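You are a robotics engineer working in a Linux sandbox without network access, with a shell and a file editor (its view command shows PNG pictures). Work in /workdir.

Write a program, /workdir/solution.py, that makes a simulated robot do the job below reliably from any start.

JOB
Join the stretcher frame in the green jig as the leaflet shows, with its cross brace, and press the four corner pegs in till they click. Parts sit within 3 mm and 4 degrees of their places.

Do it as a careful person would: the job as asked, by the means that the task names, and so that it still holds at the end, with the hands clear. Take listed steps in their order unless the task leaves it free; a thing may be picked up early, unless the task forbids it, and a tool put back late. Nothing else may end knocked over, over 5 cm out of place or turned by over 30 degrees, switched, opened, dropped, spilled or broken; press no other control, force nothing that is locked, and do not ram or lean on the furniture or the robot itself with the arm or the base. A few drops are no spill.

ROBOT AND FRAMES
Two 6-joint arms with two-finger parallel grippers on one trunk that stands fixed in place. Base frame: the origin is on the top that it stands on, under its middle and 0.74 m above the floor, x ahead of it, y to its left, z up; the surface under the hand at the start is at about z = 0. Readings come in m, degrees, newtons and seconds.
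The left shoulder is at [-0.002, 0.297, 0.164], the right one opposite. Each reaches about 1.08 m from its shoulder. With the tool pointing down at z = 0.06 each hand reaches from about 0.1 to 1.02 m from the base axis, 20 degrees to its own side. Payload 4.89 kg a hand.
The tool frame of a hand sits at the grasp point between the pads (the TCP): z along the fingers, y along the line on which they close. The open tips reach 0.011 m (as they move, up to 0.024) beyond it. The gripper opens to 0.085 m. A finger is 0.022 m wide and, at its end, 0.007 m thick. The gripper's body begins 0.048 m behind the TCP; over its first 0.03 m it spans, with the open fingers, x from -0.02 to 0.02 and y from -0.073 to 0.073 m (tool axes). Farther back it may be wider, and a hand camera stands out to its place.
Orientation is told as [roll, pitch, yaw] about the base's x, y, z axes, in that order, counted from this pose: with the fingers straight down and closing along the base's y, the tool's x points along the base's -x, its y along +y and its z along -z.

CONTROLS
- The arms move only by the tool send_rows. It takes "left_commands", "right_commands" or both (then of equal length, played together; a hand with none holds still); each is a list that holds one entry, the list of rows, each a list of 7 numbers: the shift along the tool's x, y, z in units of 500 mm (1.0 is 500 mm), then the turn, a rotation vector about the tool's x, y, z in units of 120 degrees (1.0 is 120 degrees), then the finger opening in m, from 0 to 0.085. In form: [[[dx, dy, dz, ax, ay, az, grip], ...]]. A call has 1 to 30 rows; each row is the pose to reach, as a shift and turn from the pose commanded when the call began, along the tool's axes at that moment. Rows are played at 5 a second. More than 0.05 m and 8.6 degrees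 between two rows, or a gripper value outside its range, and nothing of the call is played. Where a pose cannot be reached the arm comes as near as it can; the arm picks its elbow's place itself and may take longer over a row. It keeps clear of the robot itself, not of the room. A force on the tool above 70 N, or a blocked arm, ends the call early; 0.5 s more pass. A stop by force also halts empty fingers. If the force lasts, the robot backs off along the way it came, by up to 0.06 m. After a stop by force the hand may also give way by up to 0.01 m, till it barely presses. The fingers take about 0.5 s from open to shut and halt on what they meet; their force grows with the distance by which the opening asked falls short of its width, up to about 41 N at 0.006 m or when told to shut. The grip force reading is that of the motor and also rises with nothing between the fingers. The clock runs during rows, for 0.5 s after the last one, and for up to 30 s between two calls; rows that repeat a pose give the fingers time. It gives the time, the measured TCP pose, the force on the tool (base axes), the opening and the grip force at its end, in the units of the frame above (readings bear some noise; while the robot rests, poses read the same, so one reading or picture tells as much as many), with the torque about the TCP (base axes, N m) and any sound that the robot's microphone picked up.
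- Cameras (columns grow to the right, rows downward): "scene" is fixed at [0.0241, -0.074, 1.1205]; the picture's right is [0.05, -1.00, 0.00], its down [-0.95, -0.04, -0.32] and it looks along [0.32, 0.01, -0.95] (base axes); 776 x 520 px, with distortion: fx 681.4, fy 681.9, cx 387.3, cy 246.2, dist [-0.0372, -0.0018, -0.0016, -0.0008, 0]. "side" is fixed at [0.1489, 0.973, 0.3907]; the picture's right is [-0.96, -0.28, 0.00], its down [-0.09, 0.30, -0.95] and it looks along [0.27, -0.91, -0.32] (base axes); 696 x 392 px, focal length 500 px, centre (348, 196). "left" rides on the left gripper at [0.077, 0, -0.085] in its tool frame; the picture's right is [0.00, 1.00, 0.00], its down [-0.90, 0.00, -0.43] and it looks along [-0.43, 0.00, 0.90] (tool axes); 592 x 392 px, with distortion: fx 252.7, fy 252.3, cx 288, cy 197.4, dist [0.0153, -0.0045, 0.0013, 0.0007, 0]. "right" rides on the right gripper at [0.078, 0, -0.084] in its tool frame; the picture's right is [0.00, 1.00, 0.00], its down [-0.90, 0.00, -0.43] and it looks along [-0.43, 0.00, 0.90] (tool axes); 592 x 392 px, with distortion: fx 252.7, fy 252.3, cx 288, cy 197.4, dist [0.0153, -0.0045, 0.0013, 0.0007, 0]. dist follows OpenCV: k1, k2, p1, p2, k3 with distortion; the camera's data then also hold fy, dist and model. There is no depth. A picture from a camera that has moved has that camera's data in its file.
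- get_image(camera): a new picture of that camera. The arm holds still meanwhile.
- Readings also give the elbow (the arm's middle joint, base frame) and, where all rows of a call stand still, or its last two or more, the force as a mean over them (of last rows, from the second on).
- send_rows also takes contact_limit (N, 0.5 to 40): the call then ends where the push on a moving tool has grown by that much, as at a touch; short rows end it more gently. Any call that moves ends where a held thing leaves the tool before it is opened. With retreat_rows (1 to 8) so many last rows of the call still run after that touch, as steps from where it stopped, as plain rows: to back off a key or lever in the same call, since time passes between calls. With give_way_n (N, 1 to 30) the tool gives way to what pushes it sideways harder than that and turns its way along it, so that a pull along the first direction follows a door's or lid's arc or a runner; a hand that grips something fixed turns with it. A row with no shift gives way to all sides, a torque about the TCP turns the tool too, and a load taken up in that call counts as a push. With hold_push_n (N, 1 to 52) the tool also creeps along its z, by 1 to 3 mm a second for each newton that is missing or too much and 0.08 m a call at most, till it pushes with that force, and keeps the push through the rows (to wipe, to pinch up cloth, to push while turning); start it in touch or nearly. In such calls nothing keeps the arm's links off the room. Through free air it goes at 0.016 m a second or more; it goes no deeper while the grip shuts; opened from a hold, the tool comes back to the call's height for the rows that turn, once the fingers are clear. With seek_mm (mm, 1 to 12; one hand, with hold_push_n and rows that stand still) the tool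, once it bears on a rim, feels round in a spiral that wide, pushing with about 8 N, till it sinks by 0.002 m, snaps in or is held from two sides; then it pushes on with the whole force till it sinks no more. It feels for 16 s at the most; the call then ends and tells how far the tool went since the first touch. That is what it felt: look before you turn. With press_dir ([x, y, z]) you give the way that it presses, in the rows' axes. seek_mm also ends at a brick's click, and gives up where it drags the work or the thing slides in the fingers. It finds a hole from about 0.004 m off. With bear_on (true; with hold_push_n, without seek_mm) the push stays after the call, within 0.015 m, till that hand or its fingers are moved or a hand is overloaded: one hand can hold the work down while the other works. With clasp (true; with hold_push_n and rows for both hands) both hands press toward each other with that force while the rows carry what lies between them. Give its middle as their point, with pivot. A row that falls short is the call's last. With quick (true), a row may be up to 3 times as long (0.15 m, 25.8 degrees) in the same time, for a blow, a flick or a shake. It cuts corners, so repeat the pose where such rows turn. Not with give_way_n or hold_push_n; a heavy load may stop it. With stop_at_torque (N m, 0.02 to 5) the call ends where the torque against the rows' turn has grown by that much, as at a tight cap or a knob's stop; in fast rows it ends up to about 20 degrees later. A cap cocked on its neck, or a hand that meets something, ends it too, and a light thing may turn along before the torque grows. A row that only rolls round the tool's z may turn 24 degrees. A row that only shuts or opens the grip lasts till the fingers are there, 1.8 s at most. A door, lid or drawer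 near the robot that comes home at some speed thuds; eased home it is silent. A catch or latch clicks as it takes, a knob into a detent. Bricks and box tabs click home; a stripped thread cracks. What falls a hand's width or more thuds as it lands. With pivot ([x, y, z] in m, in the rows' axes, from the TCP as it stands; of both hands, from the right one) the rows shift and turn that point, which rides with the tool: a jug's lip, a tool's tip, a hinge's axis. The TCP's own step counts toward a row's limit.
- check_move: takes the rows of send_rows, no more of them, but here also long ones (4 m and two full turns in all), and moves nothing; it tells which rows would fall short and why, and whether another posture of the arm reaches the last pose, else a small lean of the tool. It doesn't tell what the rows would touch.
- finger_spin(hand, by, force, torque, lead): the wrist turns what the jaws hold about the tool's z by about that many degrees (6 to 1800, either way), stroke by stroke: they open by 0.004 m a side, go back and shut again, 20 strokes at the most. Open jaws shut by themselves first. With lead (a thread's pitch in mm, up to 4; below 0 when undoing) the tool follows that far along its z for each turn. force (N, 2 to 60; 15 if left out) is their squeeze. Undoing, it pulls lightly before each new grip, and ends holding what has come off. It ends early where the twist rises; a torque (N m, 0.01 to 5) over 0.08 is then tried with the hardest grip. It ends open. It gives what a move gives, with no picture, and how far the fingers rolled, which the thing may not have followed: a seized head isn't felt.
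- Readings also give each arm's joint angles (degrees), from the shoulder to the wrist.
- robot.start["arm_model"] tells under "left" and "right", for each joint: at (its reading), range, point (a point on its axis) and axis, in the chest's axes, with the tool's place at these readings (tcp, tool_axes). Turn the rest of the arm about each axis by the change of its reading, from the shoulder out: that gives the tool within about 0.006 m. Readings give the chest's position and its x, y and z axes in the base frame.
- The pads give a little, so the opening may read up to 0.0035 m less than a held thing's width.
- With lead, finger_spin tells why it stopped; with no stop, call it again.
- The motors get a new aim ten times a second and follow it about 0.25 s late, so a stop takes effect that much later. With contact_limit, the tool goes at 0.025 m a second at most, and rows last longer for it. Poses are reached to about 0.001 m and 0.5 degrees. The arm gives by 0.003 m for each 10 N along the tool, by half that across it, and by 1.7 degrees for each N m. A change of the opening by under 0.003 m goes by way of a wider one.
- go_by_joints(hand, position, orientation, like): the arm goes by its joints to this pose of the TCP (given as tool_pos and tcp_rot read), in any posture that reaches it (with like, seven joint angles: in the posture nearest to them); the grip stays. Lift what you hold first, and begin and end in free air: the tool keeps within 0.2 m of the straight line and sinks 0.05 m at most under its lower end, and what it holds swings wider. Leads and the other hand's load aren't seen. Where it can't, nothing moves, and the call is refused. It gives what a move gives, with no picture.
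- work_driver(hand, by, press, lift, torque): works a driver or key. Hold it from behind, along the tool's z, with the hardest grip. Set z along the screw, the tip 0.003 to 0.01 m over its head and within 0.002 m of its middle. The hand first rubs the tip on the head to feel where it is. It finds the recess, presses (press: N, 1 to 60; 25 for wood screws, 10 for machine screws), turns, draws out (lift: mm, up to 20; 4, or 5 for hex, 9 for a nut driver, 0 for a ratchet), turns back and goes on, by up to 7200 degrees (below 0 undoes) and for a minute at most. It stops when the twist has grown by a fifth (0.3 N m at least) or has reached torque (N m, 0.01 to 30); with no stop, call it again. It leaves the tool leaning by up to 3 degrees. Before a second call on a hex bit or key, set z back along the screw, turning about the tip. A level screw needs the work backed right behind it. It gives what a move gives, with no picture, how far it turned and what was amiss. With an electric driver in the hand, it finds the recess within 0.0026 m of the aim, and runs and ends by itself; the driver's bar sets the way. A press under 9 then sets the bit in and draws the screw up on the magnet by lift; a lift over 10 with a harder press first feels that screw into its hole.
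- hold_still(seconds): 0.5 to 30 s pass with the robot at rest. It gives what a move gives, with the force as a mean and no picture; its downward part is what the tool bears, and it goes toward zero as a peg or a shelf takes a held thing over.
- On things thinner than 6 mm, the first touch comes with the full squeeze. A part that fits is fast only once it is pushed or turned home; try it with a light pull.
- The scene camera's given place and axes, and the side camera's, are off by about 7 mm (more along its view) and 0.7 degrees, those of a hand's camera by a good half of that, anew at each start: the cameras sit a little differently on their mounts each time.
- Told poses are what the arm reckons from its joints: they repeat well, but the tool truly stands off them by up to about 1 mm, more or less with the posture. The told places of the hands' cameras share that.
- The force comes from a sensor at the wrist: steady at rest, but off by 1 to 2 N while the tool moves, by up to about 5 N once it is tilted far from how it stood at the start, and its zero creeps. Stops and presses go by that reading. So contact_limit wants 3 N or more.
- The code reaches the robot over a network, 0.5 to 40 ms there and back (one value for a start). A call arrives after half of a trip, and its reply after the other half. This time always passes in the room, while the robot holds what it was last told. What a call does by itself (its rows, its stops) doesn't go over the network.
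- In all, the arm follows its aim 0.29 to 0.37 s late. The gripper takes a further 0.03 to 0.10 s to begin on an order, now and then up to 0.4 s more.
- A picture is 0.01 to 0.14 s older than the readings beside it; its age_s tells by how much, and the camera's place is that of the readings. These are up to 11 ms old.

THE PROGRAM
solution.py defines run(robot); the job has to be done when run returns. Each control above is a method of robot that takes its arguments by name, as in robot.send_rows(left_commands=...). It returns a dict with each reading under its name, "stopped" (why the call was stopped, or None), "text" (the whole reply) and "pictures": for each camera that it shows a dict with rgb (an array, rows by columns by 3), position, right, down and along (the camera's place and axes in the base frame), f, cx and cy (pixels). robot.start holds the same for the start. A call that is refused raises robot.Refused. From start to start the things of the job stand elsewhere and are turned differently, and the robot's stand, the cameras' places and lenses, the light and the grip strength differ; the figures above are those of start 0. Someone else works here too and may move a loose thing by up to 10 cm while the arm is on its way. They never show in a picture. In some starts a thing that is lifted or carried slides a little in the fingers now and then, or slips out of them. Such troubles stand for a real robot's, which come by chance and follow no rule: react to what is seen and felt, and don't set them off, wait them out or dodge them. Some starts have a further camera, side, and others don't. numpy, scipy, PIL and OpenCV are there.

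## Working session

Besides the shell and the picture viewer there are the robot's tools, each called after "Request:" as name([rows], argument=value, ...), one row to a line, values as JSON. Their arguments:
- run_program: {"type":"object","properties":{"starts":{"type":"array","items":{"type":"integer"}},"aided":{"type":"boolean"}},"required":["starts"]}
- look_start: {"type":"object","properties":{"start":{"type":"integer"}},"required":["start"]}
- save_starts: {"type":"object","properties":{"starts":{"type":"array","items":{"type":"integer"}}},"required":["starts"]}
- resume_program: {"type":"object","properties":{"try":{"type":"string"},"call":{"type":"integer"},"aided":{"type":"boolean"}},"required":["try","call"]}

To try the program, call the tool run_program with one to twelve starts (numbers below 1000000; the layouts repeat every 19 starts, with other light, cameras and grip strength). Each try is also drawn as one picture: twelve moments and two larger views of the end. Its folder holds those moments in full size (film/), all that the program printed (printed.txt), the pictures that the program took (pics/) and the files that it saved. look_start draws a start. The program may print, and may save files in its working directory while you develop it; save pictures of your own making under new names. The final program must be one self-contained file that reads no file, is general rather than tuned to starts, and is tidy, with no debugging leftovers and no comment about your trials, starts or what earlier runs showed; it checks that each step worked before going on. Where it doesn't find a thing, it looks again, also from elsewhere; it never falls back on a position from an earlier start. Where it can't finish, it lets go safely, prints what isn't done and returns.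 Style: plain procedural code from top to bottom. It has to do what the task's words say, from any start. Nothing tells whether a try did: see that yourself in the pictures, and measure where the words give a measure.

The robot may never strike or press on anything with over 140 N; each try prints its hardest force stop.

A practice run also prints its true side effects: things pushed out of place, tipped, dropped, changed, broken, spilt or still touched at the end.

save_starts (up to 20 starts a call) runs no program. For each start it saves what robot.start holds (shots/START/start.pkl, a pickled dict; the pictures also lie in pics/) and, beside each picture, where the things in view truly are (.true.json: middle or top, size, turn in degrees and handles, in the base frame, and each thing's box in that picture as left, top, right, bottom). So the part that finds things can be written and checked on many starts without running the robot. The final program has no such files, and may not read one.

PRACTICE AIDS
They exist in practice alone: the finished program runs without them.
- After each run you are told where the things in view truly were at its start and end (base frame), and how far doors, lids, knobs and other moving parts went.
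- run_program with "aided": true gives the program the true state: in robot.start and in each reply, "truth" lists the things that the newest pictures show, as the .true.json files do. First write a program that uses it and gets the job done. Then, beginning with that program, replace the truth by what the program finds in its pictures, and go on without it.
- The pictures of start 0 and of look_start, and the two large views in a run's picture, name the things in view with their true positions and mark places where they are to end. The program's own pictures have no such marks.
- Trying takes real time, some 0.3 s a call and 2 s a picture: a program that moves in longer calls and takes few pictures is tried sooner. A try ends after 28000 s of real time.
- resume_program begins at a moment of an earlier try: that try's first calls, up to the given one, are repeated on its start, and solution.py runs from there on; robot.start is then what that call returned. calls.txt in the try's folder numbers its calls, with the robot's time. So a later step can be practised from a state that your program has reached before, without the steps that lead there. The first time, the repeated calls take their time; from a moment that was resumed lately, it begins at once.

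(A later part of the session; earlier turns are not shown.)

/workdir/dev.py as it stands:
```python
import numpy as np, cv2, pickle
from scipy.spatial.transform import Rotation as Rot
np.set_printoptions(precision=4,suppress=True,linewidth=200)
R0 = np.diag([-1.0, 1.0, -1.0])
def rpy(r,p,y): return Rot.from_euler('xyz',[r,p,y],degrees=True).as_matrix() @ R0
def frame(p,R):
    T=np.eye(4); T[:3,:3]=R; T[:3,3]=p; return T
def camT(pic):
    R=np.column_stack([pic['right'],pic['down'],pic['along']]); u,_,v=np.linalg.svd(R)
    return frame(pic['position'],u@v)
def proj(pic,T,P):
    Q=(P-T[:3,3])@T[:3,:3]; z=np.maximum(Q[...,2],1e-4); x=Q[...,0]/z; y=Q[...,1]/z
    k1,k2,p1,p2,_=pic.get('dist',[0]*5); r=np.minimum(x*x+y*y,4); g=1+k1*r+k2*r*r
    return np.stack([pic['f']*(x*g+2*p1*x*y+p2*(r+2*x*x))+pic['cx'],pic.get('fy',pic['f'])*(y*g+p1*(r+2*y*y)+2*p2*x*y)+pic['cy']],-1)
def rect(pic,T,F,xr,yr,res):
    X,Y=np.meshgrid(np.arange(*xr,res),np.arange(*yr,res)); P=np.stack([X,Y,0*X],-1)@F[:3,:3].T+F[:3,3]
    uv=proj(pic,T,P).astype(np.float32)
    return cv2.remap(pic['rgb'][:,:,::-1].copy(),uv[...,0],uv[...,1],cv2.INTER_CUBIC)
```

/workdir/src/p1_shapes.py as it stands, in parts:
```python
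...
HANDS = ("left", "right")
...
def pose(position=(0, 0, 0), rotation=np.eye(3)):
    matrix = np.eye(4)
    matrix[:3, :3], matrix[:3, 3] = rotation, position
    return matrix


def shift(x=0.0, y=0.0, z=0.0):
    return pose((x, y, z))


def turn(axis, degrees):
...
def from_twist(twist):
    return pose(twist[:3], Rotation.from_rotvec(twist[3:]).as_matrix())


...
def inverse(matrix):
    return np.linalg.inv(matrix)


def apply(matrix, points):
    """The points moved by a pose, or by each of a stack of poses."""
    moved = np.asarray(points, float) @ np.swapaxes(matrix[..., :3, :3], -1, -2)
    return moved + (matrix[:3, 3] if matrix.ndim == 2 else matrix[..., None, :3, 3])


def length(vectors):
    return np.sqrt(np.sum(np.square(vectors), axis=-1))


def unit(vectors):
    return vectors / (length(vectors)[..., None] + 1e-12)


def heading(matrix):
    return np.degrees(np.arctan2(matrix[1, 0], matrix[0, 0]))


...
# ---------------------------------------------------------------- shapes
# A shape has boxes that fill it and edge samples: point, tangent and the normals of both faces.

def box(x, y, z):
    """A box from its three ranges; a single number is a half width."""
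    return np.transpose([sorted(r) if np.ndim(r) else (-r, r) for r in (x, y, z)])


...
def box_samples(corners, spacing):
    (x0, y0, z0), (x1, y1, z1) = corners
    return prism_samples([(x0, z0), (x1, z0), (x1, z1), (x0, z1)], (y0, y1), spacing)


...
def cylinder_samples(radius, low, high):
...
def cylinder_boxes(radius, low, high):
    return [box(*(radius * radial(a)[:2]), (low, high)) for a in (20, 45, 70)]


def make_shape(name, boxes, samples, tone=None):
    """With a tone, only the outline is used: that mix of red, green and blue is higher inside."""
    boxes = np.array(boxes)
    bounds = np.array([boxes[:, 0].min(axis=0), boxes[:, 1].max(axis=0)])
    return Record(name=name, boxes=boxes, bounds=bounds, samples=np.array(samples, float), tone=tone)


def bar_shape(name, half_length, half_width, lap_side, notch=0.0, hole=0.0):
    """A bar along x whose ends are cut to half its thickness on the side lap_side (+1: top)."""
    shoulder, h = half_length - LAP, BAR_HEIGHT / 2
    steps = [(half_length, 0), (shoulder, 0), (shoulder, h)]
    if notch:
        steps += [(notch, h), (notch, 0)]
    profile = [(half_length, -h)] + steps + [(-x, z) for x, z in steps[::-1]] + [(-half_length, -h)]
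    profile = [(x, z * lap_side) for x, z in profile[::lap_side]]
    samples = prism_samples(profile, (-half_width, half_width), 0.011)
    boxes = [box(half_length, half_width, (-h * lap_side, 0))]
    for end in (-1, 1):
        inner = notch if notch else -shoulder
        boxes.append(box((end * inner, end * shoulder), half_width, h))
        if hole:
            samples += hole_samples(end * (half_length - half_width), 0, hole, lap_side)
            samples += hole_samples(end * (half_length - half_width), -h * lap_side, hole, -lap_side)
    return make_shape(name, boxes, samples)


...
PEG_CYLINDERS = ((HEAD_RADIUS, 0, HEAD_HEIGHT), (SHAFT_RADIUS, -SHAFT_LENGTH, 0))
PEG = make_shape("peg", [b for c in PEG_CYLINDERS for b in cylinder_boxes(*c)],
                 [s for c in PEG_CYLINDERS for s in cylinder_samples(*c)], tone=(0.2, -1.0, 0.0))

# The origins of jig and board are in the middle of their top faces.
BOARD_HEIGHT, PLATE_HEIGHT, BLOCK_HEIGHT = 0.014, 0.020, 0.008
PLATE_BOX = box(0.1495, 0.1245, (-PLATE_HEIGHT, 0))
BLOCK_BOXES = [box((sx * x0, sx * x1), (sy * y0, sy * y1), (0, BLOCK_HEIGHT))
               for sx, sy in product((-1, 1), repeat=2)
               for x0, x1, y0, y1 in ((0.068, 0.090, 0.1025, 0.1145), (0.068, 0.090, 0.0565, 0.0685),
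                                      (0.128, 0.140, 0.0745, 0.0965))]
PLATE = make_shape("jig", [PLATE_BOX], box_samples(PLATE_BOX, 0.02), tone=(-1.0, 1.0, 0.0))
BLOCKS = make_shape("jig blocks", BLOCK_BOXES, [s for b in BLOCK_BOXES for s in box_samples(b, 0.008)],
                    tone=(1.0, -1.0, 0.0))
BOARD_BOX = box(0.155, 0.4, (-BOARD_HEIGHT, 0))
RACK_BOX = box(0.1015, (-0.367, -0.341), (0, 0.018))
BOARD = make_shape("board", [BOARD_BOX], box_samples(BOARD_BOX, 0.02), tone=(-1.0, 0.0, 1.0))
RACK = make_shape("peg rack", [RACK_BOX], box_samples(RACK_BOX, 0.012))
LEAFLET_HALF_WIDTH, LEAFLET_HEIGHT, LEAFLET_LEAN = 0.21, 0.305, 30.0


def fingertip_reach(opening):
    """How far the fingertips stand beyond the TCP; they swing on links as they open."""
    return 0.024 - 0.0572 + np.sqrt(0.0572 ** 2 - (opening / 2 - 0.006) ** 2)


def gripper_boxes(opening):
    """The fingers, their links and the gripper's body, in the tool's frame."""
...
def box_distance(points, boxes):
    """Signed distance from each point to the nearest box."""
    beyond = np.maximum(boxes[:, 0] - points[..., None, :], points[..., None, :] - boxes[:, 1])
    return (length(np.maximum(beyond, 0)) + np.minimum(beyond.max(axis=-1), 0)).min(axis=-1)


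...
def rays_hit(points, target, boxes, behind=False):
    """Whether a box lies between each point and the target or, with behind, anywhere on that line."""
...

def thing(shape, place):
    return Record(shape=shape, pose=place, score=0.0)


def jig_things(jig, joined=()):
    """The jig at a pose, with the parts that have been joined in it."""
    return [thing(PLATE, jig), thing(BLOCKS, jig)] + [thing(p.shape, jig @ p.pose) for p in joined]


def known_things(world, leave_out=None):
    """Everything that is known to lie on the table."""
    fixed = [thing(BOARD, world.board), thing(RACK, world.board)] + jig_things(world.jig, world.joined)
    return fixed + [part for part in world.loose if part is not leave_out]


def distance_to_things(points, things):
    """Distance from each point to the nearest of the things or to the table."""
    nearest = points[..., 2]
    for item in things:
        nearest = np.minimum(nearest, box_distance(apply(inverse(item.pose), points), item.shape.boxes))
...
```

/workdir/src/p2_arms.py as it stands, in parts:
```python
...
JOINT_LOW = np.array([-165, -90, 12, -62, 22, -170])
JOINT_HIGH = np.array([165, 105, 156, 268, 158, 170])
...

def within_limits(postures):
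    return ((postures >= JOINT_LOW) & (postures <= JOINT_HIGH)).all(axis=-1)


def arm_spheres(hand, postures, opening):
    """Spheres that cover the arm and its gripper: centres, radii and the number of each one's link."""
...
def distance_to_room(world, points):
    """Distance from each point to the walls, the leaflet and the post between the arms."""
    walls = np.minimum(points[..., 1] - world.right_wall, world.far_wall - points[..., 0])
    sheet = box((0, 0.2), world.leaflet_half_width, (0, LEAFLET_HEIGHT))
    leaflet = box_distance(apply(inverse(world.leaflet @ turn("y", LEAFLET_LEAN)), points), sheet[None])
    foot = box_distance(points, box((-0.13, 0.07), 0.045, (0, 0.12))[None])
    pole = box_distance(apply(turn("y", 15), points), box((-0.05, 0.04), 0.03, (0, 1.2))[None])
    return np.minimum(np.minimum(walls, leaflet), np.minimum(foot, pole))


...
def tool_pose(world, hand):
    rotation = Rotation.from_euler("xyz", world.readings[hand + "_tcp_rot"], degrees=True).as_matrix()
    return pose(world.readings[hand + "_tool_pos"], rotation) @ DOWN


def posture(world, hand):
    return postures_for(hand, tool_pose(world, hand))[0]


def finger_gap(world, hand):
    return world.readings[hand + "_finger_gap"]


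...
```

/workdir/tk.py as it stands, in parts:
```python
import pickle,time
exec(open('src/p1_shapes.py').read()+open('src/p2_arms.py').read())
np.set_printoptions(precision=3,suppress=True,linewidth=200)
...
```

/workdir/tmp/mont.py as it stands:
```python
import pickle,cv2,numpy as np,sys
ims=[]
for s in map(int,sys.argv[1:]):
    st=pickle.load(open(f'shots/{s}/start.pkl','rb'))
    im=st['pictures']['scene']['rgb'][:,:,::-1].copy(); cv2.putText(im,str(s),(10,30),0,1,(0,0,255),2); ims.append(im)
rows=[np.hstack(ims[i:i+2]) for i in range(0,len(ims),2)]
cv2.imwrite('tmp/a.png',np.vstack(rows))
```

```bash
cd /workdir; cat > truth.py <<'E'
import json,glob,numpy as np,pickle
def truth(s):
    T={}
    for f in glob.glob(f'/workdir/shots/{s}/pics/*.true.json'):
        for t in json.load(open(f))['things']: T[(t['name'],tuple(t['centre']))]=t
    return list(T.values())
def start(s): return pickle.load(open(f'/workdir/shots/{s}/start.pkl','rb'))
E
python3 - <<'E'
from truth import *
from dev import *
for s in range(19):
    T=truth(s)
    g=lambda n:[t for t in T if t['name']==n]
    b=(g('stretcher work board') or [dict(centre=[0,0,0],yaw=None)])[0]; l=g('stretcher leaflet')[0]; j=g('stretcher jig')[0]
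    st=start(s); p=st['pictures']['scene']; C=camT(p)
    bc=np.array(b['centre'])
    print(s,'board',b['centre'][:2],b['yaw'],'leaf',(np.array(l['centre'])-bc)[:2].round(3),l['yaw'],'jig',(np.array(j['centre'])-bc)[:2].round(3),j['yaw'],len(st['pictures']),p['position'],len(T),'L',st['left_tool_pos'],'R',st['right_tool_pos'])
E
```

```text
0 board [0.359, 0.048] -90.0 leaf [0.273 0.003] -91.0 jig [0. 0.] -90.0 4 [ 0.0241 -0.074   1.1205] 12 L [0.5606, 0.0169, 0.3084] R [0.3653, -0.4258, 0.3534]
1 board [0.309, 0.098] -90.0 leaf [0.273 0.011] -90.0 jig [0. 0.] -90.0 4 [ 0.3305 -0.0075  1.1545] 12 L [0.5578, 0.0588, 0.2644] R [0.4205, -0.3712, 0.3129]
2 board [0.359, 0.048] -90.0 leaf [0.273 0.014] -89.0 jig [0. 0.] -90.0 4 [ 0.0254 -0.0906  1.1302] 12 L [0.4742, -0.0319, 0.2599] R [0.4016, -0.4635, 0.3358]Traceback (most recent call last):
  File "<stdin>", line 6, in <module>
IndexError: list index out of range
```

```bash
cd /workdir; python3 - <<'E'
from truth import *
from dev import *
for s in range(19):
    T=truth(s)
    g=lambda n:([t for t in T if t['name']==n] or [dict(centre=[np.nan]*3,yaw=None)])[0]
    b=g('stretcher work board'); l=g('stretcher leaflet'); j=g('stretcher jig')
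    st=start(s); p=st['pictures']['scene']; C=camT(p)
    bc=np.array(b['centre'])
    print(s,'board',b['centre'][:2],b['yaw'],'leaf',(np.array(l['centre'])-bc)[:2].round(3),l['yaw'],'jig',(np.array(j['centre'])-bc)[:2].round(3),j['yaw'],len(st['pictures']),p['position'],len(T),'L',st['left_tool_pos'],'R',st['right_tool_pos'])
E
python3 tmp/mont.py 1 2 4 6 7 8; cp tmp/a.png tmp/b.png; python3 tmp/mont.py 9 10 11 13 14 15; cp tmp/a.png tmp/c.png;
```

```text
0 board [0.359, 0.048] -90.0 leaf [0.273 0.003] -91.0 jig [0. 0.] -90.0 4 [ 0.0241 -0.074   1.1205] 12 L [0.5606, 0.0169, 0.3084] R [0.3653, -0.4258, 0.3534]
1 board [0.309, 0.098] -90.0 leaf [0.273 0.011] -90.0 jig [0. 0.] -90.0 4 [ 0.3305 -0.0075  1.1545] 12 L [0.5578, 0.0588, 0.2644] R [0.4205, -0.3712, 0.3129]
2 board [0.359, 0.048] -90.0 leaf [0.273 0.014] -89.0 jig [0. 0.] -90.0 4 [ 0.0254 -0.0906  1.1302] 12 L [0.4742, -0.0319, 0.2599] R [0.4016, -0.4635, 0.3358]
3 board [nan, nan] None leaf [nan nan] None jig [nan nan] -90.0 4 [-0.0064  0.2532  1.1263] 10 L [0.4491, 0.4797, 0.3387] R [0.4235, -0.3679, 0.3628]
4 board [0.309, 0.098] -90.0 leaf [0.268 0.   ] -90.0 jig [0. 0.] -90.0 4 [0.139  0.0816 1.123 ] 12 L [0.5466, 0.1261, 0.264] R [0.4613, -0.3197, 0.3658]
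5 board [0.359, 0.048] -90.0 leaf [ 0.272 -0.019] -90.0 jig [-0.066 -0.046] 179.0 4 [-0.0069 -0.1239  1.1339] 12 L [0.4667, -0.0867, 0.3583] R [0.3749, -0.4176, 0.2859]
6 board [0.309, 0.098] -90.0 leaf [0.268 0.   ] -90.0 jig [0.021 0.012] 93.0 4 [-0.0394 -0.0473  1.1449] 12 L [0.4666, 0.0867, 0.3557] R [0.5936, -0.3326, 0.2608]
7 board [0.309, 0.098] -90.0 leaf [ 0.272 -0.102] -89.0 jig [-0.046  0.006] -96.0 4 [ 0.019  -0.1161  1.1098] 12 L [0.5537, 0.0889, 0.3102] R [0.5253, -0.3632, 0.2867]
8 board [0.359, 0.048] -90.0 leaf [0.268 0.002] -90.0 jig [-0.083 -0.009] 0.0 4 [-0.0356  0.1192  1.0493] 12 L [0.3845, -0.0528, 0.353] R [0.3638, -0.427, 0.257]
9 board [0.359, 0.098] -90.0 leaf [0.268 0.   ] -90.0 jig [0. 0.] -90.0 4 [ 0.0342 -0.0709  1.071 ] 12 L [0.5593, 0.0472, 0.3135] R [0.3354, -0.3361, 0.3072]
10 board [0.309, 0.098] -90.0 leaf [0.271 0.004] -91.0 jig [0. 0.] -90.0 4 [0.0653 0.0908 1.0683] 12 L [0.5504, 0.1084, 0.3111] R [0.5129, -0.2824, 0.2711]
11 board [0.359, 0.098] -90.0 leaf [0.269 0.006] -90.0 jig [0. 0.] -90.0 4 [-0.0635 -0.0757  1.1185] 12 L [0.5576, 0.0634, 0.2752] R [0.3382, -0.333, 0.3249]
12 board [0.359, -0.052] -90.0 leaf [0.268 0.   ] -90.0 jig [-0.004 -0.016] -90.0 4 [ 0.1485 -0.0232  1.1389] 12 L [0.4672, -0.0829, 0.3645] R [0.4819, -0.5555, 0.3194]
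13 board [0.309, 0.098] -90.0 leaf [0.268 0.   ] -90.0 jig [0. 0.] -90.0 4 [ 0.0399 -0.1869  1.0787] 12 L [0.5612, 0.0098, 0.3103] R [0.3168, -0.3536, 0.2996]
14 board [0.309, 0.098] -90.0 leaf [ 0.276 -0.004] -91.0 jig [0. 0.] -90.0 4 [ 0.0342 -0.1917  1.0633] 12 L [0.5577, 0.0612, 0.2751] R [0.5133, -0.2816, 0.2754]
15 board [0.309, 0.098] -90.0 leaf [0.268 0.   ] -90.0 jig [0.015 0.012] 88.0 4 [-0.0235  0.0412  1.1426] 12 L [0.5608, 0.0193, 0.2599] R [0.4083, -0.3849, 0.3506]
16 board [0.309, 0.098] -90.0 leaf [0.277 0.018] -90.0 jig [-0.044 -0.011] -173.0 4 [-0.0048 -0.1852  1.0878] 12 L [0.5617, -0.0013, 0.3244] R [0.3312, -0.3395, 0.3141]
17 board [0.359, 0.098] -90.0 leaf [0.268 0.   ] -90.0 jig [0. 0.] -90.0 4 [ 0.0928 -0.0834  1.0932] 12 L [0.6421, 0.0822, 0.2572] R [0.4301, -0.3606, 0.3481]
18 board [0.309, 0.098] -90.0 leaf [0.268 0.   ] -90.0 jig [-0.041 -0.004] -2.0 4 [-0.0115 -0.1405  1.1133] 12 L [0.4751, -0.0038, 0.2716] R [0.407, -0.3864, 0.3484]
```

View /workdir/tmp/b.png

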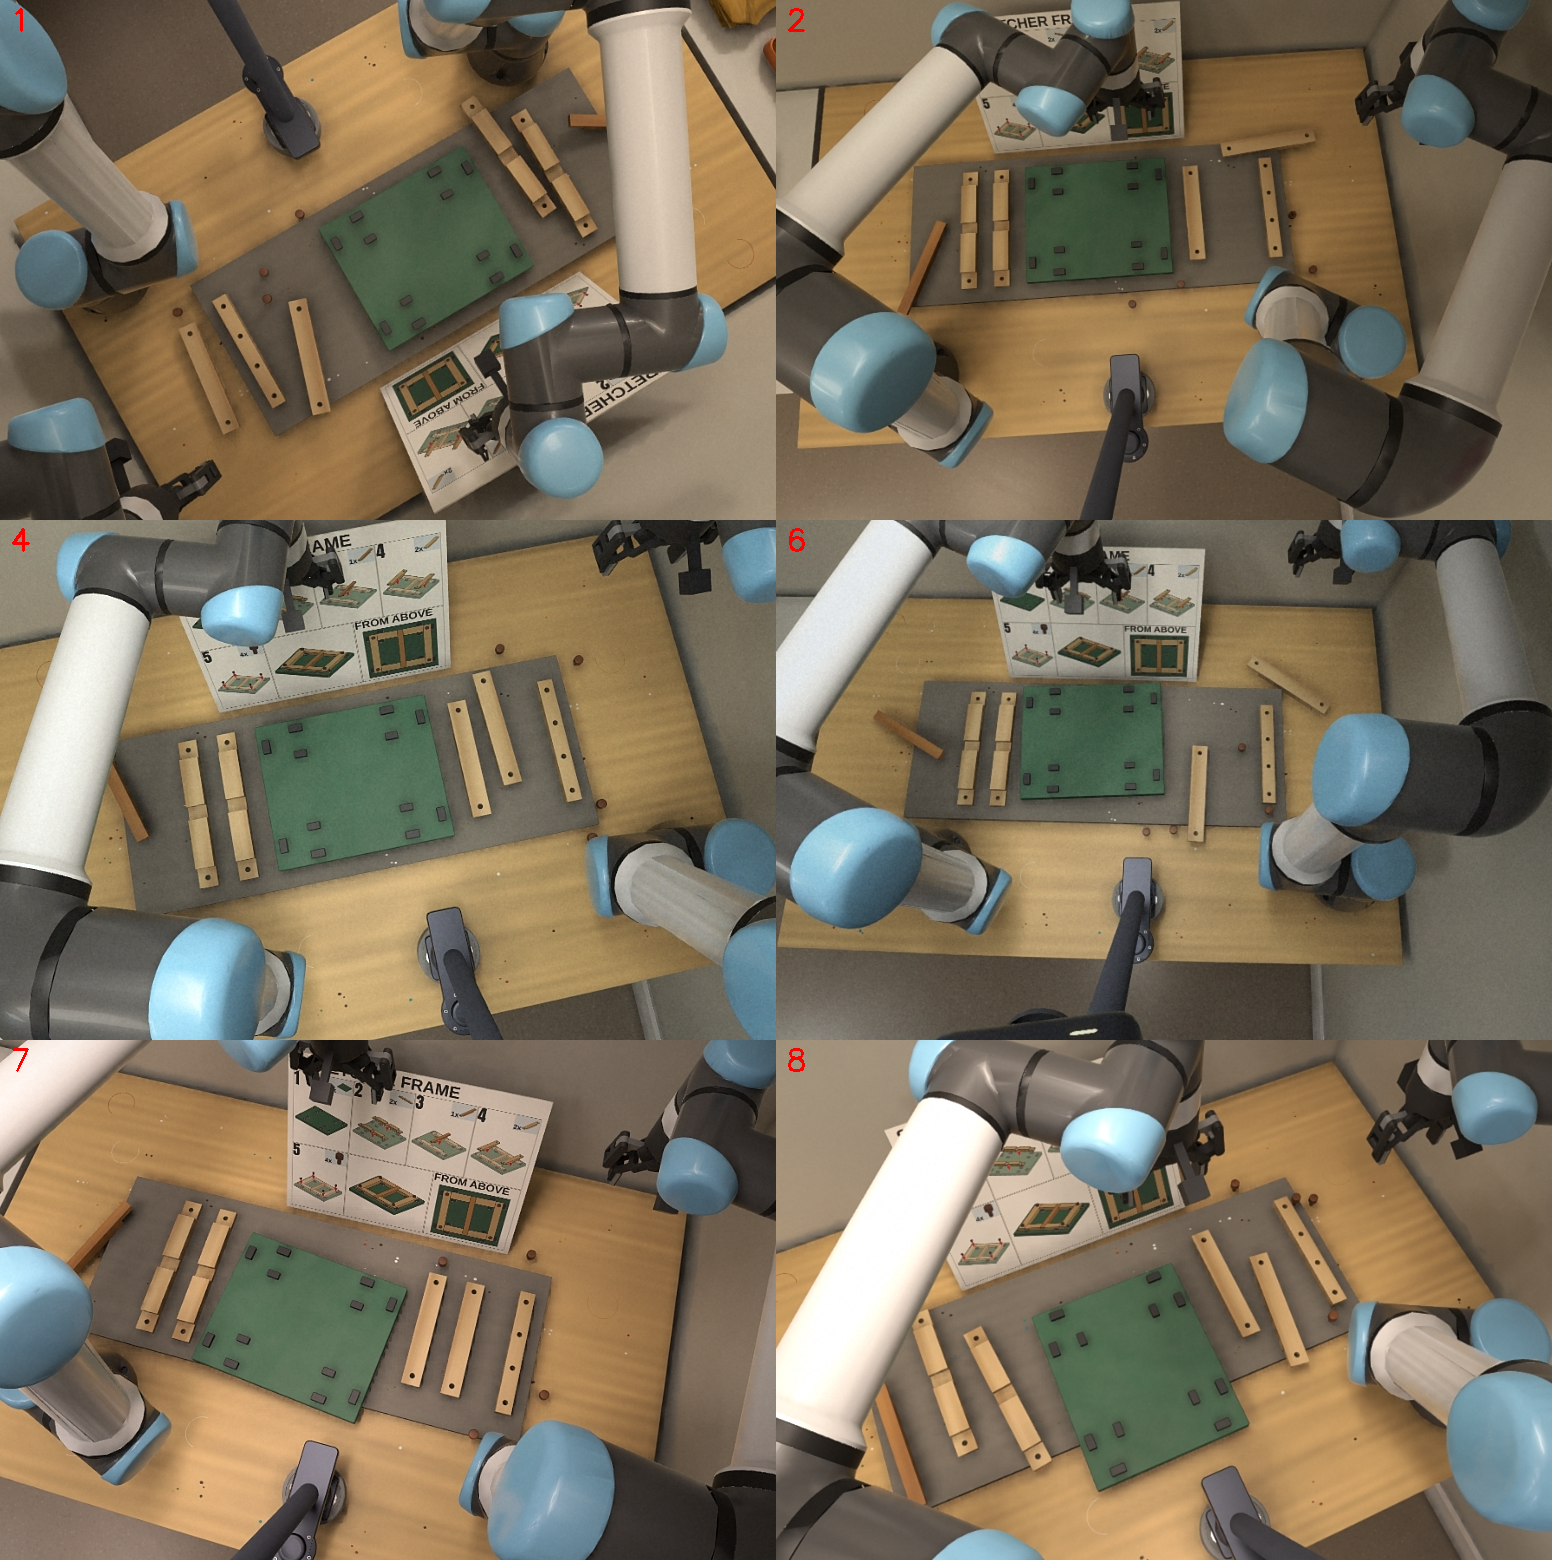

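View /workdir/tmp/c.png

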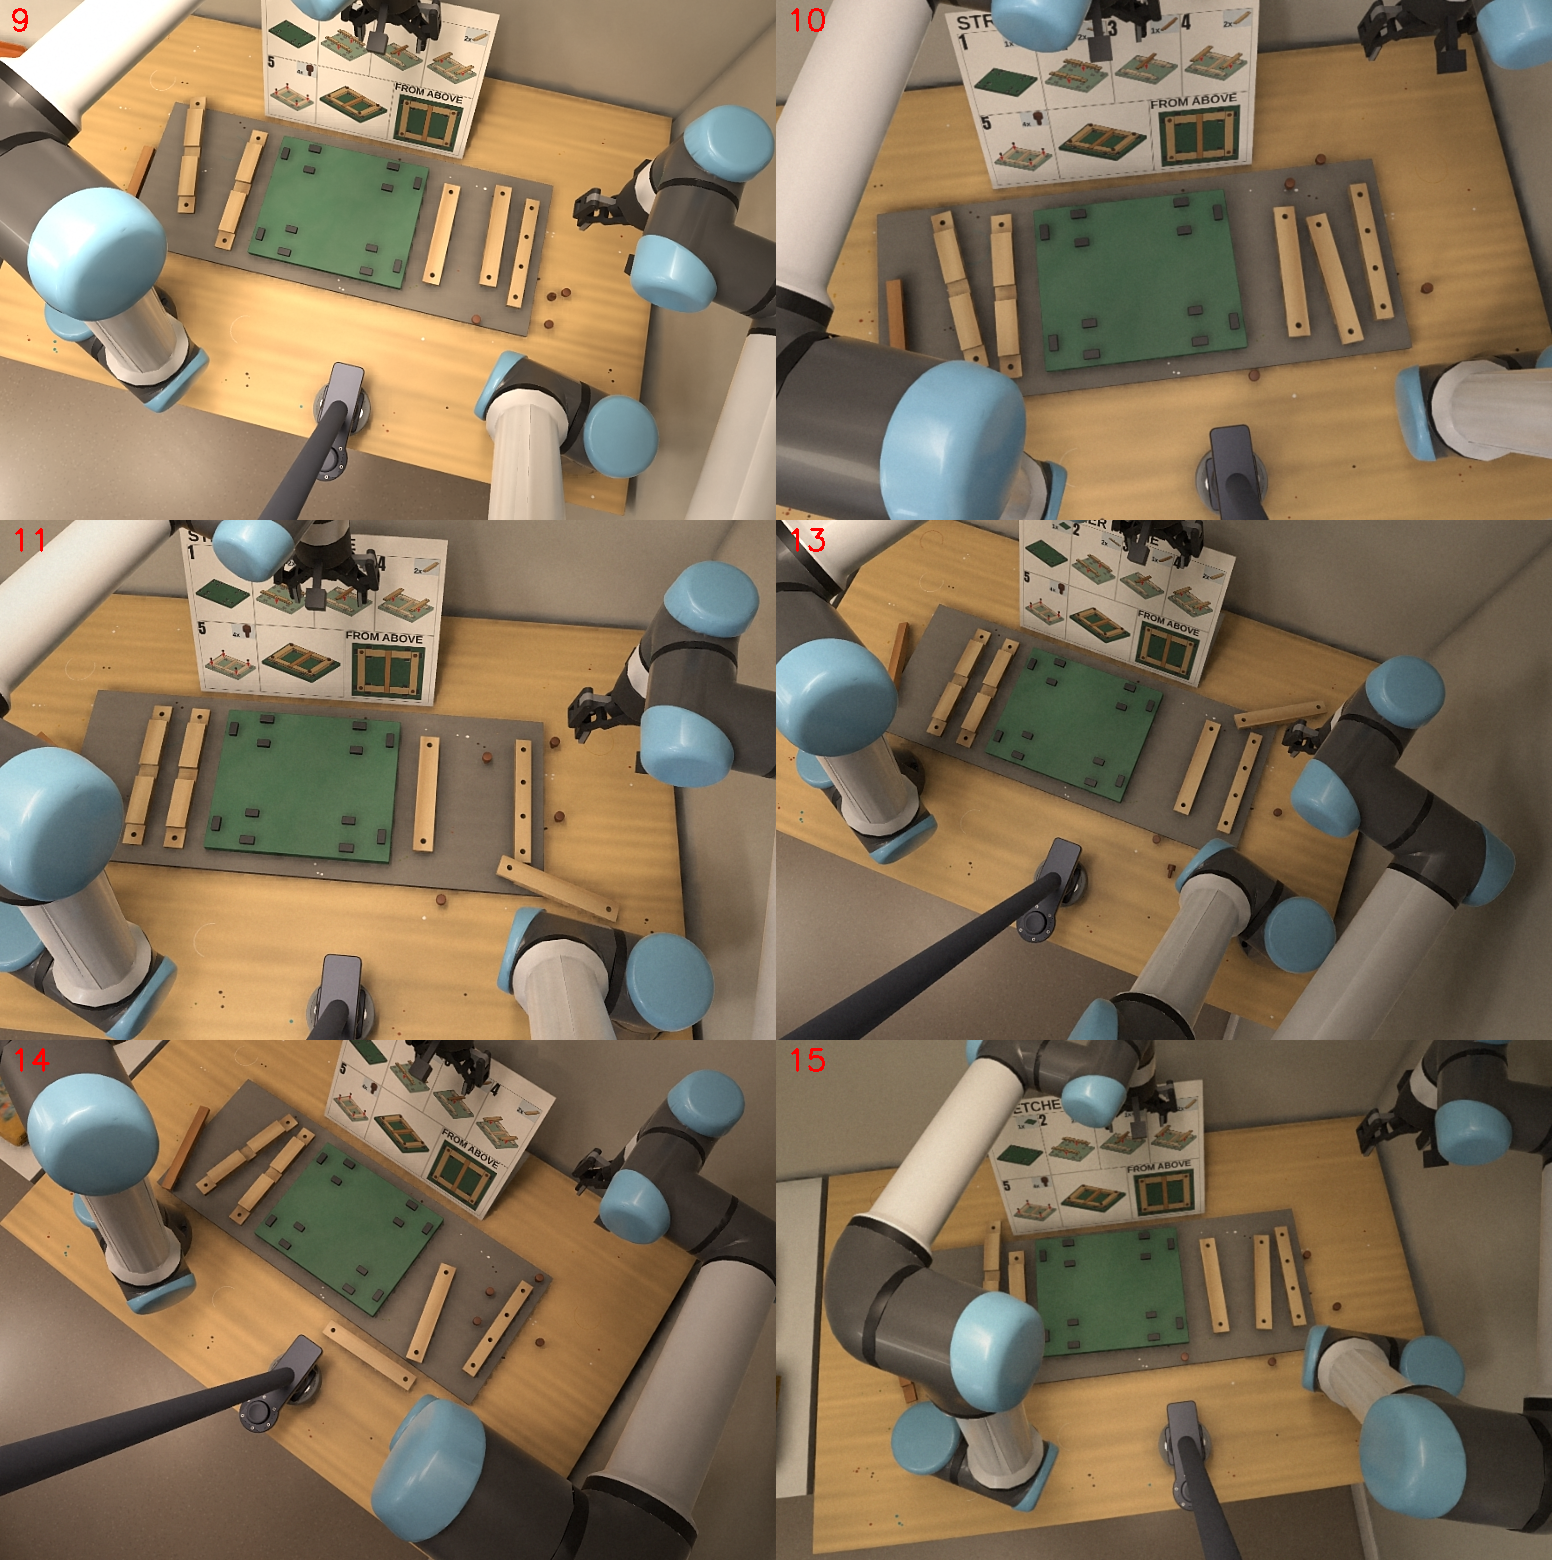

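```bash
cd /workdir; python3 - <<'E'
import re
s=open('src/p1_shapes.py').read()
a=s.index('def make_shape'); b=s.index('def bar_shape')
s=s[:a]+'''def outline(samples, tone):
    """The samples, to be used only on the outline: that mix of red, green and blue is higher inside."""
    return [(*sample, tone) for sample in samples]


def make_shape(name, boxes, samples):
    boxes = np.array(boxes)
    bounds = np.array([boxes[:, 0].min(axis=0), boxes[:, 1].max(axis=0)])
    samples = np.array([(*sample, (0, 0, 0))[:5] for sample in samples], float)
    return Record(name=name, boxes=boxes, bounds=bounds, samples=samples)


'''+s[b:]
a=s.index('PEG = make_shape'); b=s.index('def fingertip_reach')
s=s[:a]+'''PEG = make_shape("peg", [b for c in PEG_CYLINDERS for b in cylinder_boxes(*c)],
                 outline([s for c in PEG_CYLINDERS for s in cylinder_samples(*c)], (0.3, -1.5, 0)))

# The origins of jig and board are in the middle of their top faces.
BOARD_HEIGHT, PLATE_HEIGHT, BLOCK_HEIGHT = 0.014, 0.020, 0.008
PLATE = box(0.15, 0.125, (-PLATE_HEIGHT, 0))
BLOCKS = [box((sx * x0, sx * x1), (sy * y0, sy * y1), (0, BLOCK_HEIGHT))
          for sx, sy in product((-1, 1), repeat=2)
          for x0, x1, y0, y1 in ((0.068, 0.090, 0.1025, 0.1145), (0.068, 0.090, 0.0565, 0.0685),
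                                 (0.128, 0.140, 0.0745, 0.0965))]
JIG = make_shape("jig", [PLATE] + BLOCKS, outline(box_samples(PLATE, 0.02), (-1, 1, 0))
                 + outline([s for block in BLOCKS for s in box_samples(block, 0.01)], (1, -1.5, 0)))
SLAB, RACK = box(0.155, 0.4, (-BOARD_HEIGHT, 0)), box(0.1015, (-0.367, -0.341), (0, 0.018))
BOARD = make_shape("board", [SLAB, RACK], outline(box_samples(SLAB, 0.02), (-1, 0, 1)) + box_samples(RACK, 0.02))

# The leaflet's origin is in the middle of its lower edge, and its z runs up the leaning sheet.
SHEET, LEAFLET_LEAN = box((0, 0.003), 0.21, (0, 0.3)), 30.0
LEAFLET = make_shape("leaflet", [SHEET], outline(box_samples(SHEET, 0.02), (0, 0, 1)))


'''+s[b:]
a=s.index('def thing(')
s=s[:a]+'''def thing(shape, place):
    return Record(shape=shape, pose=place)


def known_things(world, leave_out=None):
    """Everything that is known to lie on the table."""
    things = [world.board, world.jig, *world.joined, *world.loose]
    return [item for item in things if item is not leave_out]


def distance_to_things(points, things):
    """Distance from each point to the nearest of the things or to the table."""
    nearest = points[..., 2]
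    for item in things:
        nearest = np.minimum(nearest, box_distance(apply(inverse(item.pose), points), item.shape.boxes))
    return nearest


'''
s=s.replace("# A shape has boxes that fill it and edge samples: point, tangent and the normals of both faces.","# A shape has boxes that fill it and edge samples: point, tangent, the normals of both faces, tone.")
open('src/p1_shapes.py','w').write(s)
s=open('src/p2_arms.py').read()
s=s.replace('''    sheet = box((0, 0.2), world.leaflet_half_width, (0, LEAFLET_HEIGHT))
    leaflet = box_distance(apply(inverse(world.leaflet @ turn("y", LEAFLET_LEAN)), points), sheet[None])
''','''    leaflet = box_distance(apply(inverse(world.leaflet.pose), points), (SHEET + [(0, 0, 0), (0.2, 0, 0)])[None])
''')
s=s.replace('''def within_limits(postures):
    return ((postures >= JOINT_LOW) & (postures <= JOINT_HIGH)).all(axis=-1)


''','')
open('src/p2_arms.py','w').write(s)
E
cat > src/p3_pictures.py <<'E'
# ---------------------------------------------------------------- pictures

def camera_pose(view):
    return view.carrier @ view.mount.pose


def to_pixels(view, local):
    """The pixels of points that are given in the camera's frame."""
    depth = np.maximum(local[..., 2], 0.001)
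    x, y = local[..., 0] / depth, local[..., 1] / depth
    k1, k2, p1, p2 = view.distortion
    square = np.minimum(x * x + y * y, 3)
    gain = 1 + square * (k1 + square * k2) + 2 * (p1 * np.clip(y, -2, 2) + p2 * np.clip(x, -2, 2))
    return np.stack([x * gain + p2 * square, y * gain + p1 * square], axis=-1) * view.focal + view.centre


def project(view, points):
    return to_pixels(view, apply(inverse(camera_pose(view)), points))


def read_at(image, pixels):
    """The image's values at the pixels; zero outside it."""
    flat = np.clip(pixels, -9, 9000).astype(np.float32).reshape(-1, pixels.shape[-2], 2)
    return cv2.remap(image, flat, None, cv2.INTER_LINEAR).reshape(pixels.shape[:-1] + image.shape[2:])


def spheres_in_sight(eyes, points, centres, radii):
    """Whether a sphere lies between the eye and each point."""
    rays, offsets = points - eyes[..., None, :], centres - eyes[..., None, :]
    along = unit(rays) @ np.swapaxes(offsets, -1, -2)
    across = np.sum(offsets ** 2, axis=-1)[..., None, :] - along ** 2
    return ((across < radii ** 2) & (along > 0) & (along < length(rays)[..., None])).any(axis=-1)


def free_pixels(world, view):
    """1 where the robot does not hide the room from the camera."""
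    rows, columns = view.rgb.shape[:2]
    grid = np.stack(np.meshgrid(np.arange(1.0, columns, 3), np.arange(1.0, rows, 3)), axis=-1)
    flat = cv2.undistortPoints(((grid - view.centre) / view.focal).reshape(-1, 1, 2), np.eye(3), view.distortion)
    far = np.insert(flat[:, 0], 2, 1.0, axis=1) * 2
    hidden = np.zeros(len(far), bool)
    for hand in HANDS:
        centres, radii, numbers = arm_spheres(hand, posture(world, hand), finger_gap(world, hand))
        if hand == view.camera:
            centres, radii = centres[:, numbers < 6], radii[numbers < 6]
            hidden |= rays_hit(apply(view.mount.pose, far), view.mount.pose[:3, 3], gripper_boxes(finger_gap(world, hand)))
        hidden |= spheres_in_sight(camera_pose(view)[:3, 3], apply(camera_pose(view), far), centres[0], radii + 0.006)
    hidden = cv2.resize(hidden.reshape(grid.shape[:2]).astype(np.float32), None, fx=3, fy=3)[:rows, :columns]
    return cv2.erode((hidden < 0.5).astype(np.float32), np.ones((5, 5)), borderValue=0)


def make_view(world, camera, picture):
    carrier = tool_pose(world, camera) if camera in HANDS else np.eye(4)
    if camera not in world.mounts:
        axes = Rotation.from_matrix(np.transpose([picture[key] for key in ("right", "down", "along")]))
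        world.mounts[camera] = Record(pose=inverse(carrier) @ pose(picture["position"], axes.as_matrix()))
    view = Record(camera=camera, carrier=carrier, mount=world.mounts[camera], edges=None,
                  rgb=cv2.GaussianBlur(np.asarray(picture["rgb"], np.float32), (0, 0), 0.8),
                  focal=np.array([picture["f"], picture.get("fy", picture["f"])]),
                  centre=np.array([picture["cx"], picture["cy"]]),
                  distortion=np.array(picture.get("dist", [0.0] * 4)[:4], float))
    view.free = free_pixels(world, view)
    return view


def take_view(world, camera):
    return make_view(world, camera, world.robot.get_image(camera=camera)["pictures"][camera])


# ---------------------------------------------------------------- fitting shapes to edges

FIXED = 1e-7
ON_ITS_FACE = np.array([0.02, 0.02, FIXED, FIXED, FIXED, 0.1])
ANY_WAY = np.array([0.01, 0.01, 0.01, 0.2, 0.2, 0.2])


def facing_samples(samples, eyes):
    """Which edge samples can be seen from each eye, as far as the faces that meet there tell."""
    sight = unit(eyes[..., None, :] - samples[:, 0])
    first, second = np.sum(sight * samples[:, 2], axis=-1), np.sum(sight * samples[:, 3], axis=-1)
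    return np.where(samples[:, 4].any(axis=1), first * second < 0, np.maximum(first, second) > 0.2)


def visible_samples(view, item, others):
    samples, eye = item.shape.samples, camera_pose(view)[:3, 3]
    local_eye = apply(inverse(item.pose), eye)
    samples = samples[facing_samples(samples, local_eye)]
    samples = samples[~rays_hit(samples[:, 0], local_eye, item.shape.boxes, behind=item.shape is PEG)]
    points = apply(item.pose, samples[:, 0])
    hidden = np.zeros(len(points), bool)
    for other in others:
        if other is not item:
            back = inverse(other.pose)
            hidden |= rays_hit(apply(back, points + 0.002 * unit(eye - points)), apply(back, eye), other.shape.boxes)
    samples, points = samples[~hidden], points[~hidden]
    return samples[read_at(view.free, project(view, points)) > 0.9] if len(samples) else samples


def match_edges(view, item, others, reach):
    """Looks, up to reach pixels to either side, for the edge that belongs to each visible sample."""
    samples = visible_samples(view, item, others)
    if not len(samples):
        return None
    pixels, ahead, outside = (project(view, apply(item.pose, samples[:, 0] + 0.0005 * step))
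                              for step in (0, samples[:, 1], samples[:, 2] + samples[:, 3]))
    tangents = unit(ahead - pixels)
    normals = tangents[:, ::-1] * (1, -1)
    normals *= np.where(np.sum(normals * (outside - pixels), axis=1) < 0, -1, 1)[:, None]
    steps = np.arange(-reach - 1.5, reach + 1.6, 0.5)
    lines = pixels[:, None] + steps[:, None] * normals[:, None]
    colours = np.mean([read_at(view.rgb, lines + side * tangents[:, None]) for side in (-1, 0, 1)], axis=0)
    falls, steps, tones = colours[:, :-4] - colours[:, 4:], steps[2:-2], samples[:, None, 4]
    strength = np.where(tones.any(axis=-1), np.sum(falls * tones, axis=-1), length(falls) / np.sqrt(3))
    strength *= (read_at(view.free, lines[:, 2:-2]) > 0.5) / (colours.mean(axis=(1, 2))[:, None] + 25)
    before, middle, after = strength[:, :-2], strength[:, 1:-1], strength[:, 2:]
    peaks = np.where((middle >= before) & (middle > after), np.maximum(middle, 0), 0)
    best = np.arange(len(peaks)), (np.sqrt(peaks) * np.exp(-(steps[1:-1] / reach) ** 2)).argmax(axis=1)
    bend = np.minimum(before[best] + after[best] - 2 * middle[best], -1e-9)
    offsets = steps[1:-1][best[1]] + np.clip(0.25 * (before[best] - after[best]) / bend, -0.25, 0.25)
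    return Record(view=view, item=item, points=samples[:, 0], normals=normals, offsets=offsets,
                  targets=pixels + offsets[:, None] * normals, trust=np.clip((peaks[best] - 0.015) / 0.05, 0, 1))


def all_matches(views, items, others, reach):
    matches = [match_edges(view, item, others, reach) for view in views for item in items]
    return [match for match in matches if match]


def edge_errors(matches):
    return np.concatenate([np.sum((project(m.view, apply(m.item.pose, m.points)) - m.targets) * m.normals, axis=1)
                           for m in matches])


def adjust(views, items, others, unknowns, reaches):
    """Changes the unknown poses till the items' edges lie on those in the views.

    Each unknown is a record that has a pose, and the likely size of its error along its own axes.
    """
    starts = [record.pose for record, _ in unknowns]
    spreads = np.concatenate([spread for _, spread in unknowns])
    free, change = np.flatnonzero(spreads > FIXED), np.zeros(len(spreads))

    def errors_after(trial):
        for (record, _), start, twist in zip(unknowns, starts, trial.reshape(-1, 6)):
            record.pose = start @ from_twist(twist)
        return edge_errors(matches)

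    for reach in reaches:
        matches = all_matches(views, items, others, reach)
        if not matches:
            return
        trust = np.concatenate([match.trust for match in matches])
        errors = errors_after(change)
        slopes = np.transpose([errors_after(change + nudge) - errors for nudge in 1e-6 * np.eye(len(change))[free]]) * 1e6
        step, noise = np.zeros(len(free)), reach / 4
        for _ in range(4):
            weighted = slopes.T * trust / (noise ** 2 + (errors + slopes @ step) ** 2) / 2
            step = -np.linalg.solve(weighted @ slopes + np.diag(spreads[free] ** -2),
                                    weighted @ errors + change[free] / spreads[free] ** 2)
        change[free] += step
        errors_after(change)


def agreement(views, item, others):
    """The share of the item's visible edge samples that lie on edges in the views, and their number."""
    matches = all_matches(views, [item], others, 2)
    hits = np.concatenate([m.trust * np.exp(-(m.offsets / 1.3) ** 4) for m in matches] + [[]])
    return hits.sum() / max(len(hits), 1), len(hits)


def refit(views, item, others, spread=ANY_WAY, reaches=(6, 4, 3, 2, 2)):
    adjust(views, [item], others, [(item, spread)], reaches)
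    return agreement(views, item, others)


E
cat > src/p4_room.py <<'E'
# ---------------------------------------------------------------- the room, the jig and the cameras

MAP_STEP = 0.005
MAP = np.stack(np.meshgrid(np.arange(-0.15, 0.95, MAP_STEP), np.arange(-0.9, 0.9, MAP_STEP), [0.0]), axis=-1)[:, :, 0]


def colour_map(views, height, more, less, limit):
    """Seen from above: up to 1 where one colour outweighs another by the limit, down to -1 where not."""
    total, count = 0, 0
    for view in views:
        pixels = project(view, MAP + (0, 0, height))
        colours, seen = np.log(read_at(view.rgb, pixels) + 10), read_at(view.free, pixels)
        total += seen * np.clip((colours[..., more] - colours[..., less] - limit) * 12, -1, 1)
        count += seen
    return total / np.maximum(count, 1)


def best_rectangle(evidence, half_sizes, rim, headings, allowed=True):
    """The pose of the rectangle with the most evidence in it and the least in the rim round it."""
    ticks = np.arange(-90, 91) * MAP_STEP
    offsets = np.stack(np.meshgrid(ticks, ticks, [0.0]), axis=-1)[:, :, 0]
    best = -np.inf, None
    for angle in headings:
        local = np.abs(apply(turn("z", -angle), offsets))[..., :2]
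        kernel = 2.0 * (local < half_sizes).all(axis=-1) - (local < np.add(half_sizes, rim)).all(axis=-1)
        sums = np.where(allowed, cv2.filter2D(evidence.astype(float), -1, kernel, borderType=cv2.BORDER_CONSTANT), -np.inf)
        if sums.max() > best[0]:
            best = sums.max(), pose(MAP.reshape(-1, 3)[sums.argmax()]) @ turn("z", angle)
    return best[1]


def find_jig(views):
    height = BOARD_HEIGHT + PLATE_HEIGHT
    green = colour_map(views, height, 1, 0, 0.1)
    return thing(JIG, shift(z=height) @ best_rectangle(green, PLATE[1, :2], 0.02, range(0, 180, 3)))


def find_room(world, views):
    """Finds the board under the jig, the leaflet behind it and the walls at the table's edges."""
    wood = colour_map(views, 0.005, 0, 2, 0.48)
    near_jig = length(MAP - world.jig.pose[:3, 3]) < 0.25
    world.board = thing(BOARD, shift(z=BOARD_HEIGHT) @ best_rectangle(-wood, SLAB[1, :2], 0.03, range(-12, 13, 2), near_jig))
    refit(views, world.board, [world.jig], ON_ITS_FACE, (8, 5, 3, 2))
    ahead, aside, _ = apply(inverse(world.board.pose), MAP).transpose(2, 0, 1)
    behind_board = np.where(ahead > SLAB[1, 0] + 0.005, -wood, 0)
    strip = best_rectangle(behind_board, (0.02, SHEET[1, 1]), (0, 0.06), [heading(world.board.pose)],
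                           (ahead > SLAB[1, 0] + 0.025) & (ahead < SLAB[1, 0] + 0.12) & (np.abs(aside) < 0.3))
    world.leaflet = thing(LEAFLET, strip @ shift(x=-0.02) @ turn("y", LEAFLET_LEAN))
    beside_leaflet = np.abs(MAP[..., 1] - strip[1, 3]) > SHEET[1, 1] + 0.07
    to_the_right = np.where((aside < -SLAB[1, 1]) & (np.abs(ahead) < 0.3), wood, 0).sum(axis=1)
    to_the_back = np.where((ahead > SLAB[1, 0]) & (np.abs(aside) < 0.55) & beside_leaflet, wood, 0).sum(axis=0)
    world.right_wall = MAP[::-1, 0, 1][np.cumsum(to_the_right[::-1]).argmax()] - 0.025
    world.far_wall = MAP[0, :, 0][np.cumsum(to_the_back).argmax()] + 0.01


E
cat > lib.py <<'E'
import glob as _g
exec(''.join(open(f).read() for f in sorted(_g.glob('/workdir/src/p*.py'))))
np.set_printoptions(precision=4,suppress=True,linewidth=200)
def blank(readings):
    return Record(robot=None,readings=readings,opening={h:0.085 for h in HANDS},held={h:None for h in HANDS},heard='',mounts={},joined=[],loose=[])
def draw(view,items,scale=1.5,others=None):
    im=np.clip(view.rgb[:,:,::-1]*(0.6+0.4*view.free[...,None]),0,255).astype(np.uint8)
    im=cv2.resize(im,None,fx=scale,fy=scale,interpolation=cv2.INTER_CUBIC)
    for it in items:
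        m=match_edges(view,it,items if others is None else others,2)
        if not m: continue
        px=project(view,apply(it.pose,m.points)); ok=m.trust*np.exp(-(m.offsets/1.3)**4)>0.5
        for p,o in zip(px,ok): cv2.circle(im,tuple(((p+0.5)*scale-0.5).round().astype(int).tolist()),1,(255,255,0) if o else (0,0,255),-1)
    return im
def sheet(ims,cols,path='/workdir/tmp/a.png'):
    h=max(i.shape[0] for i in ims); w=max(i.shape[1] for i in ims)
    ims=[cv2.copyMakeBorder(i,0,h-i.shape[0],0,w-i.shape[1],0) for i in ims]
    while len(ims)%cols: ims.append(ims[0]*0)
    cv2.imwrite(path,np.vstack([np.hstack(ims[i:i+cols]) for i in range(0,len(ims),cols)]))
E
cat > t_room.py <<'E'
from lib import *
from truth import *
import time
ims=[]
for s in range(19):
    st=start(s); w=blank(st); t0=time.time()
    views={c:make_view(w,c,p) for c,p in st['pictures'].items()}
    V=[views['scene']]
    w.jig=find_jig(V); q=refit(V,w.jig,[],ON_ITS_FACE); find_room(w,V)
    T=truth(s); g=lambda n:([t for t in T if t['name']==n] or [dict(centre=[np.nan]*3,yaw=0)])[0]
    b=np.array(g('stretcher work board')['centre']); l=np.array(g('stretcher leaflet')['centre']); j=g('stretcher jig')
    print(s,'jig',((w.jig.pose[:2,3]-j['centre'][:2])*1000).round(),round((heading(w.jig.pose)-j['yaw']+90)%180-90,1),np.round(q,2),'board',((w.board.pose[:2,3]-b[:2])*1000).round(),round(heading(w.board.pose),1),np.round(agreement(V,w.board,[w.jig]),2),
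      'leaf',((w.leaflet.pose[:2,3]-l[:2]+(0.0965,0))*1000).round(),'walls',round(w.right_wall-w.board.pose[1,3],3),round(w.far_wall-w.board.pose[0,3],3),round(time.time()-t0,1))
    if s in (0,1,8,15): ims.append(draw(V[0],[w.jig,w.board,w.leaflet],1.2))
sheet(ims,2)
E
python3 t_room.py
```

```text
0 jig [-1. -6.] 0.0 [  0.45 202.  ] board [-4.  0.] 0.1 [  0.54 173.  ] leaf [-0. -6.] walls -0.648 0.375 0.7Traceback (most recent call last):
  File "/workdir/t_room.py", line 14, in <module>
    if s in (0,1,8,15): ims.append(draw(V[0],[w.jig,w.board,w.leaflet],1.2))
                                   ~~~~^^^^^^^^^^^^^^^^^^^^^^^^^^^^^^^^^^^^
  File "/workdir/lib.py", line 7, in draw
    im=np.clip(view.rgb[:,:,::-1]*(0.6+0.4*view.free[...,None]),0,255).astype(np.uint8)
               ~~~~~~~~~~~~~~~~~~^^~~~~~~~~~~~~~~~~~~~~~~~~~~~~
ValueError: operands could not be broadcast together with shapes (520,776,3) (519,776,1) 
```

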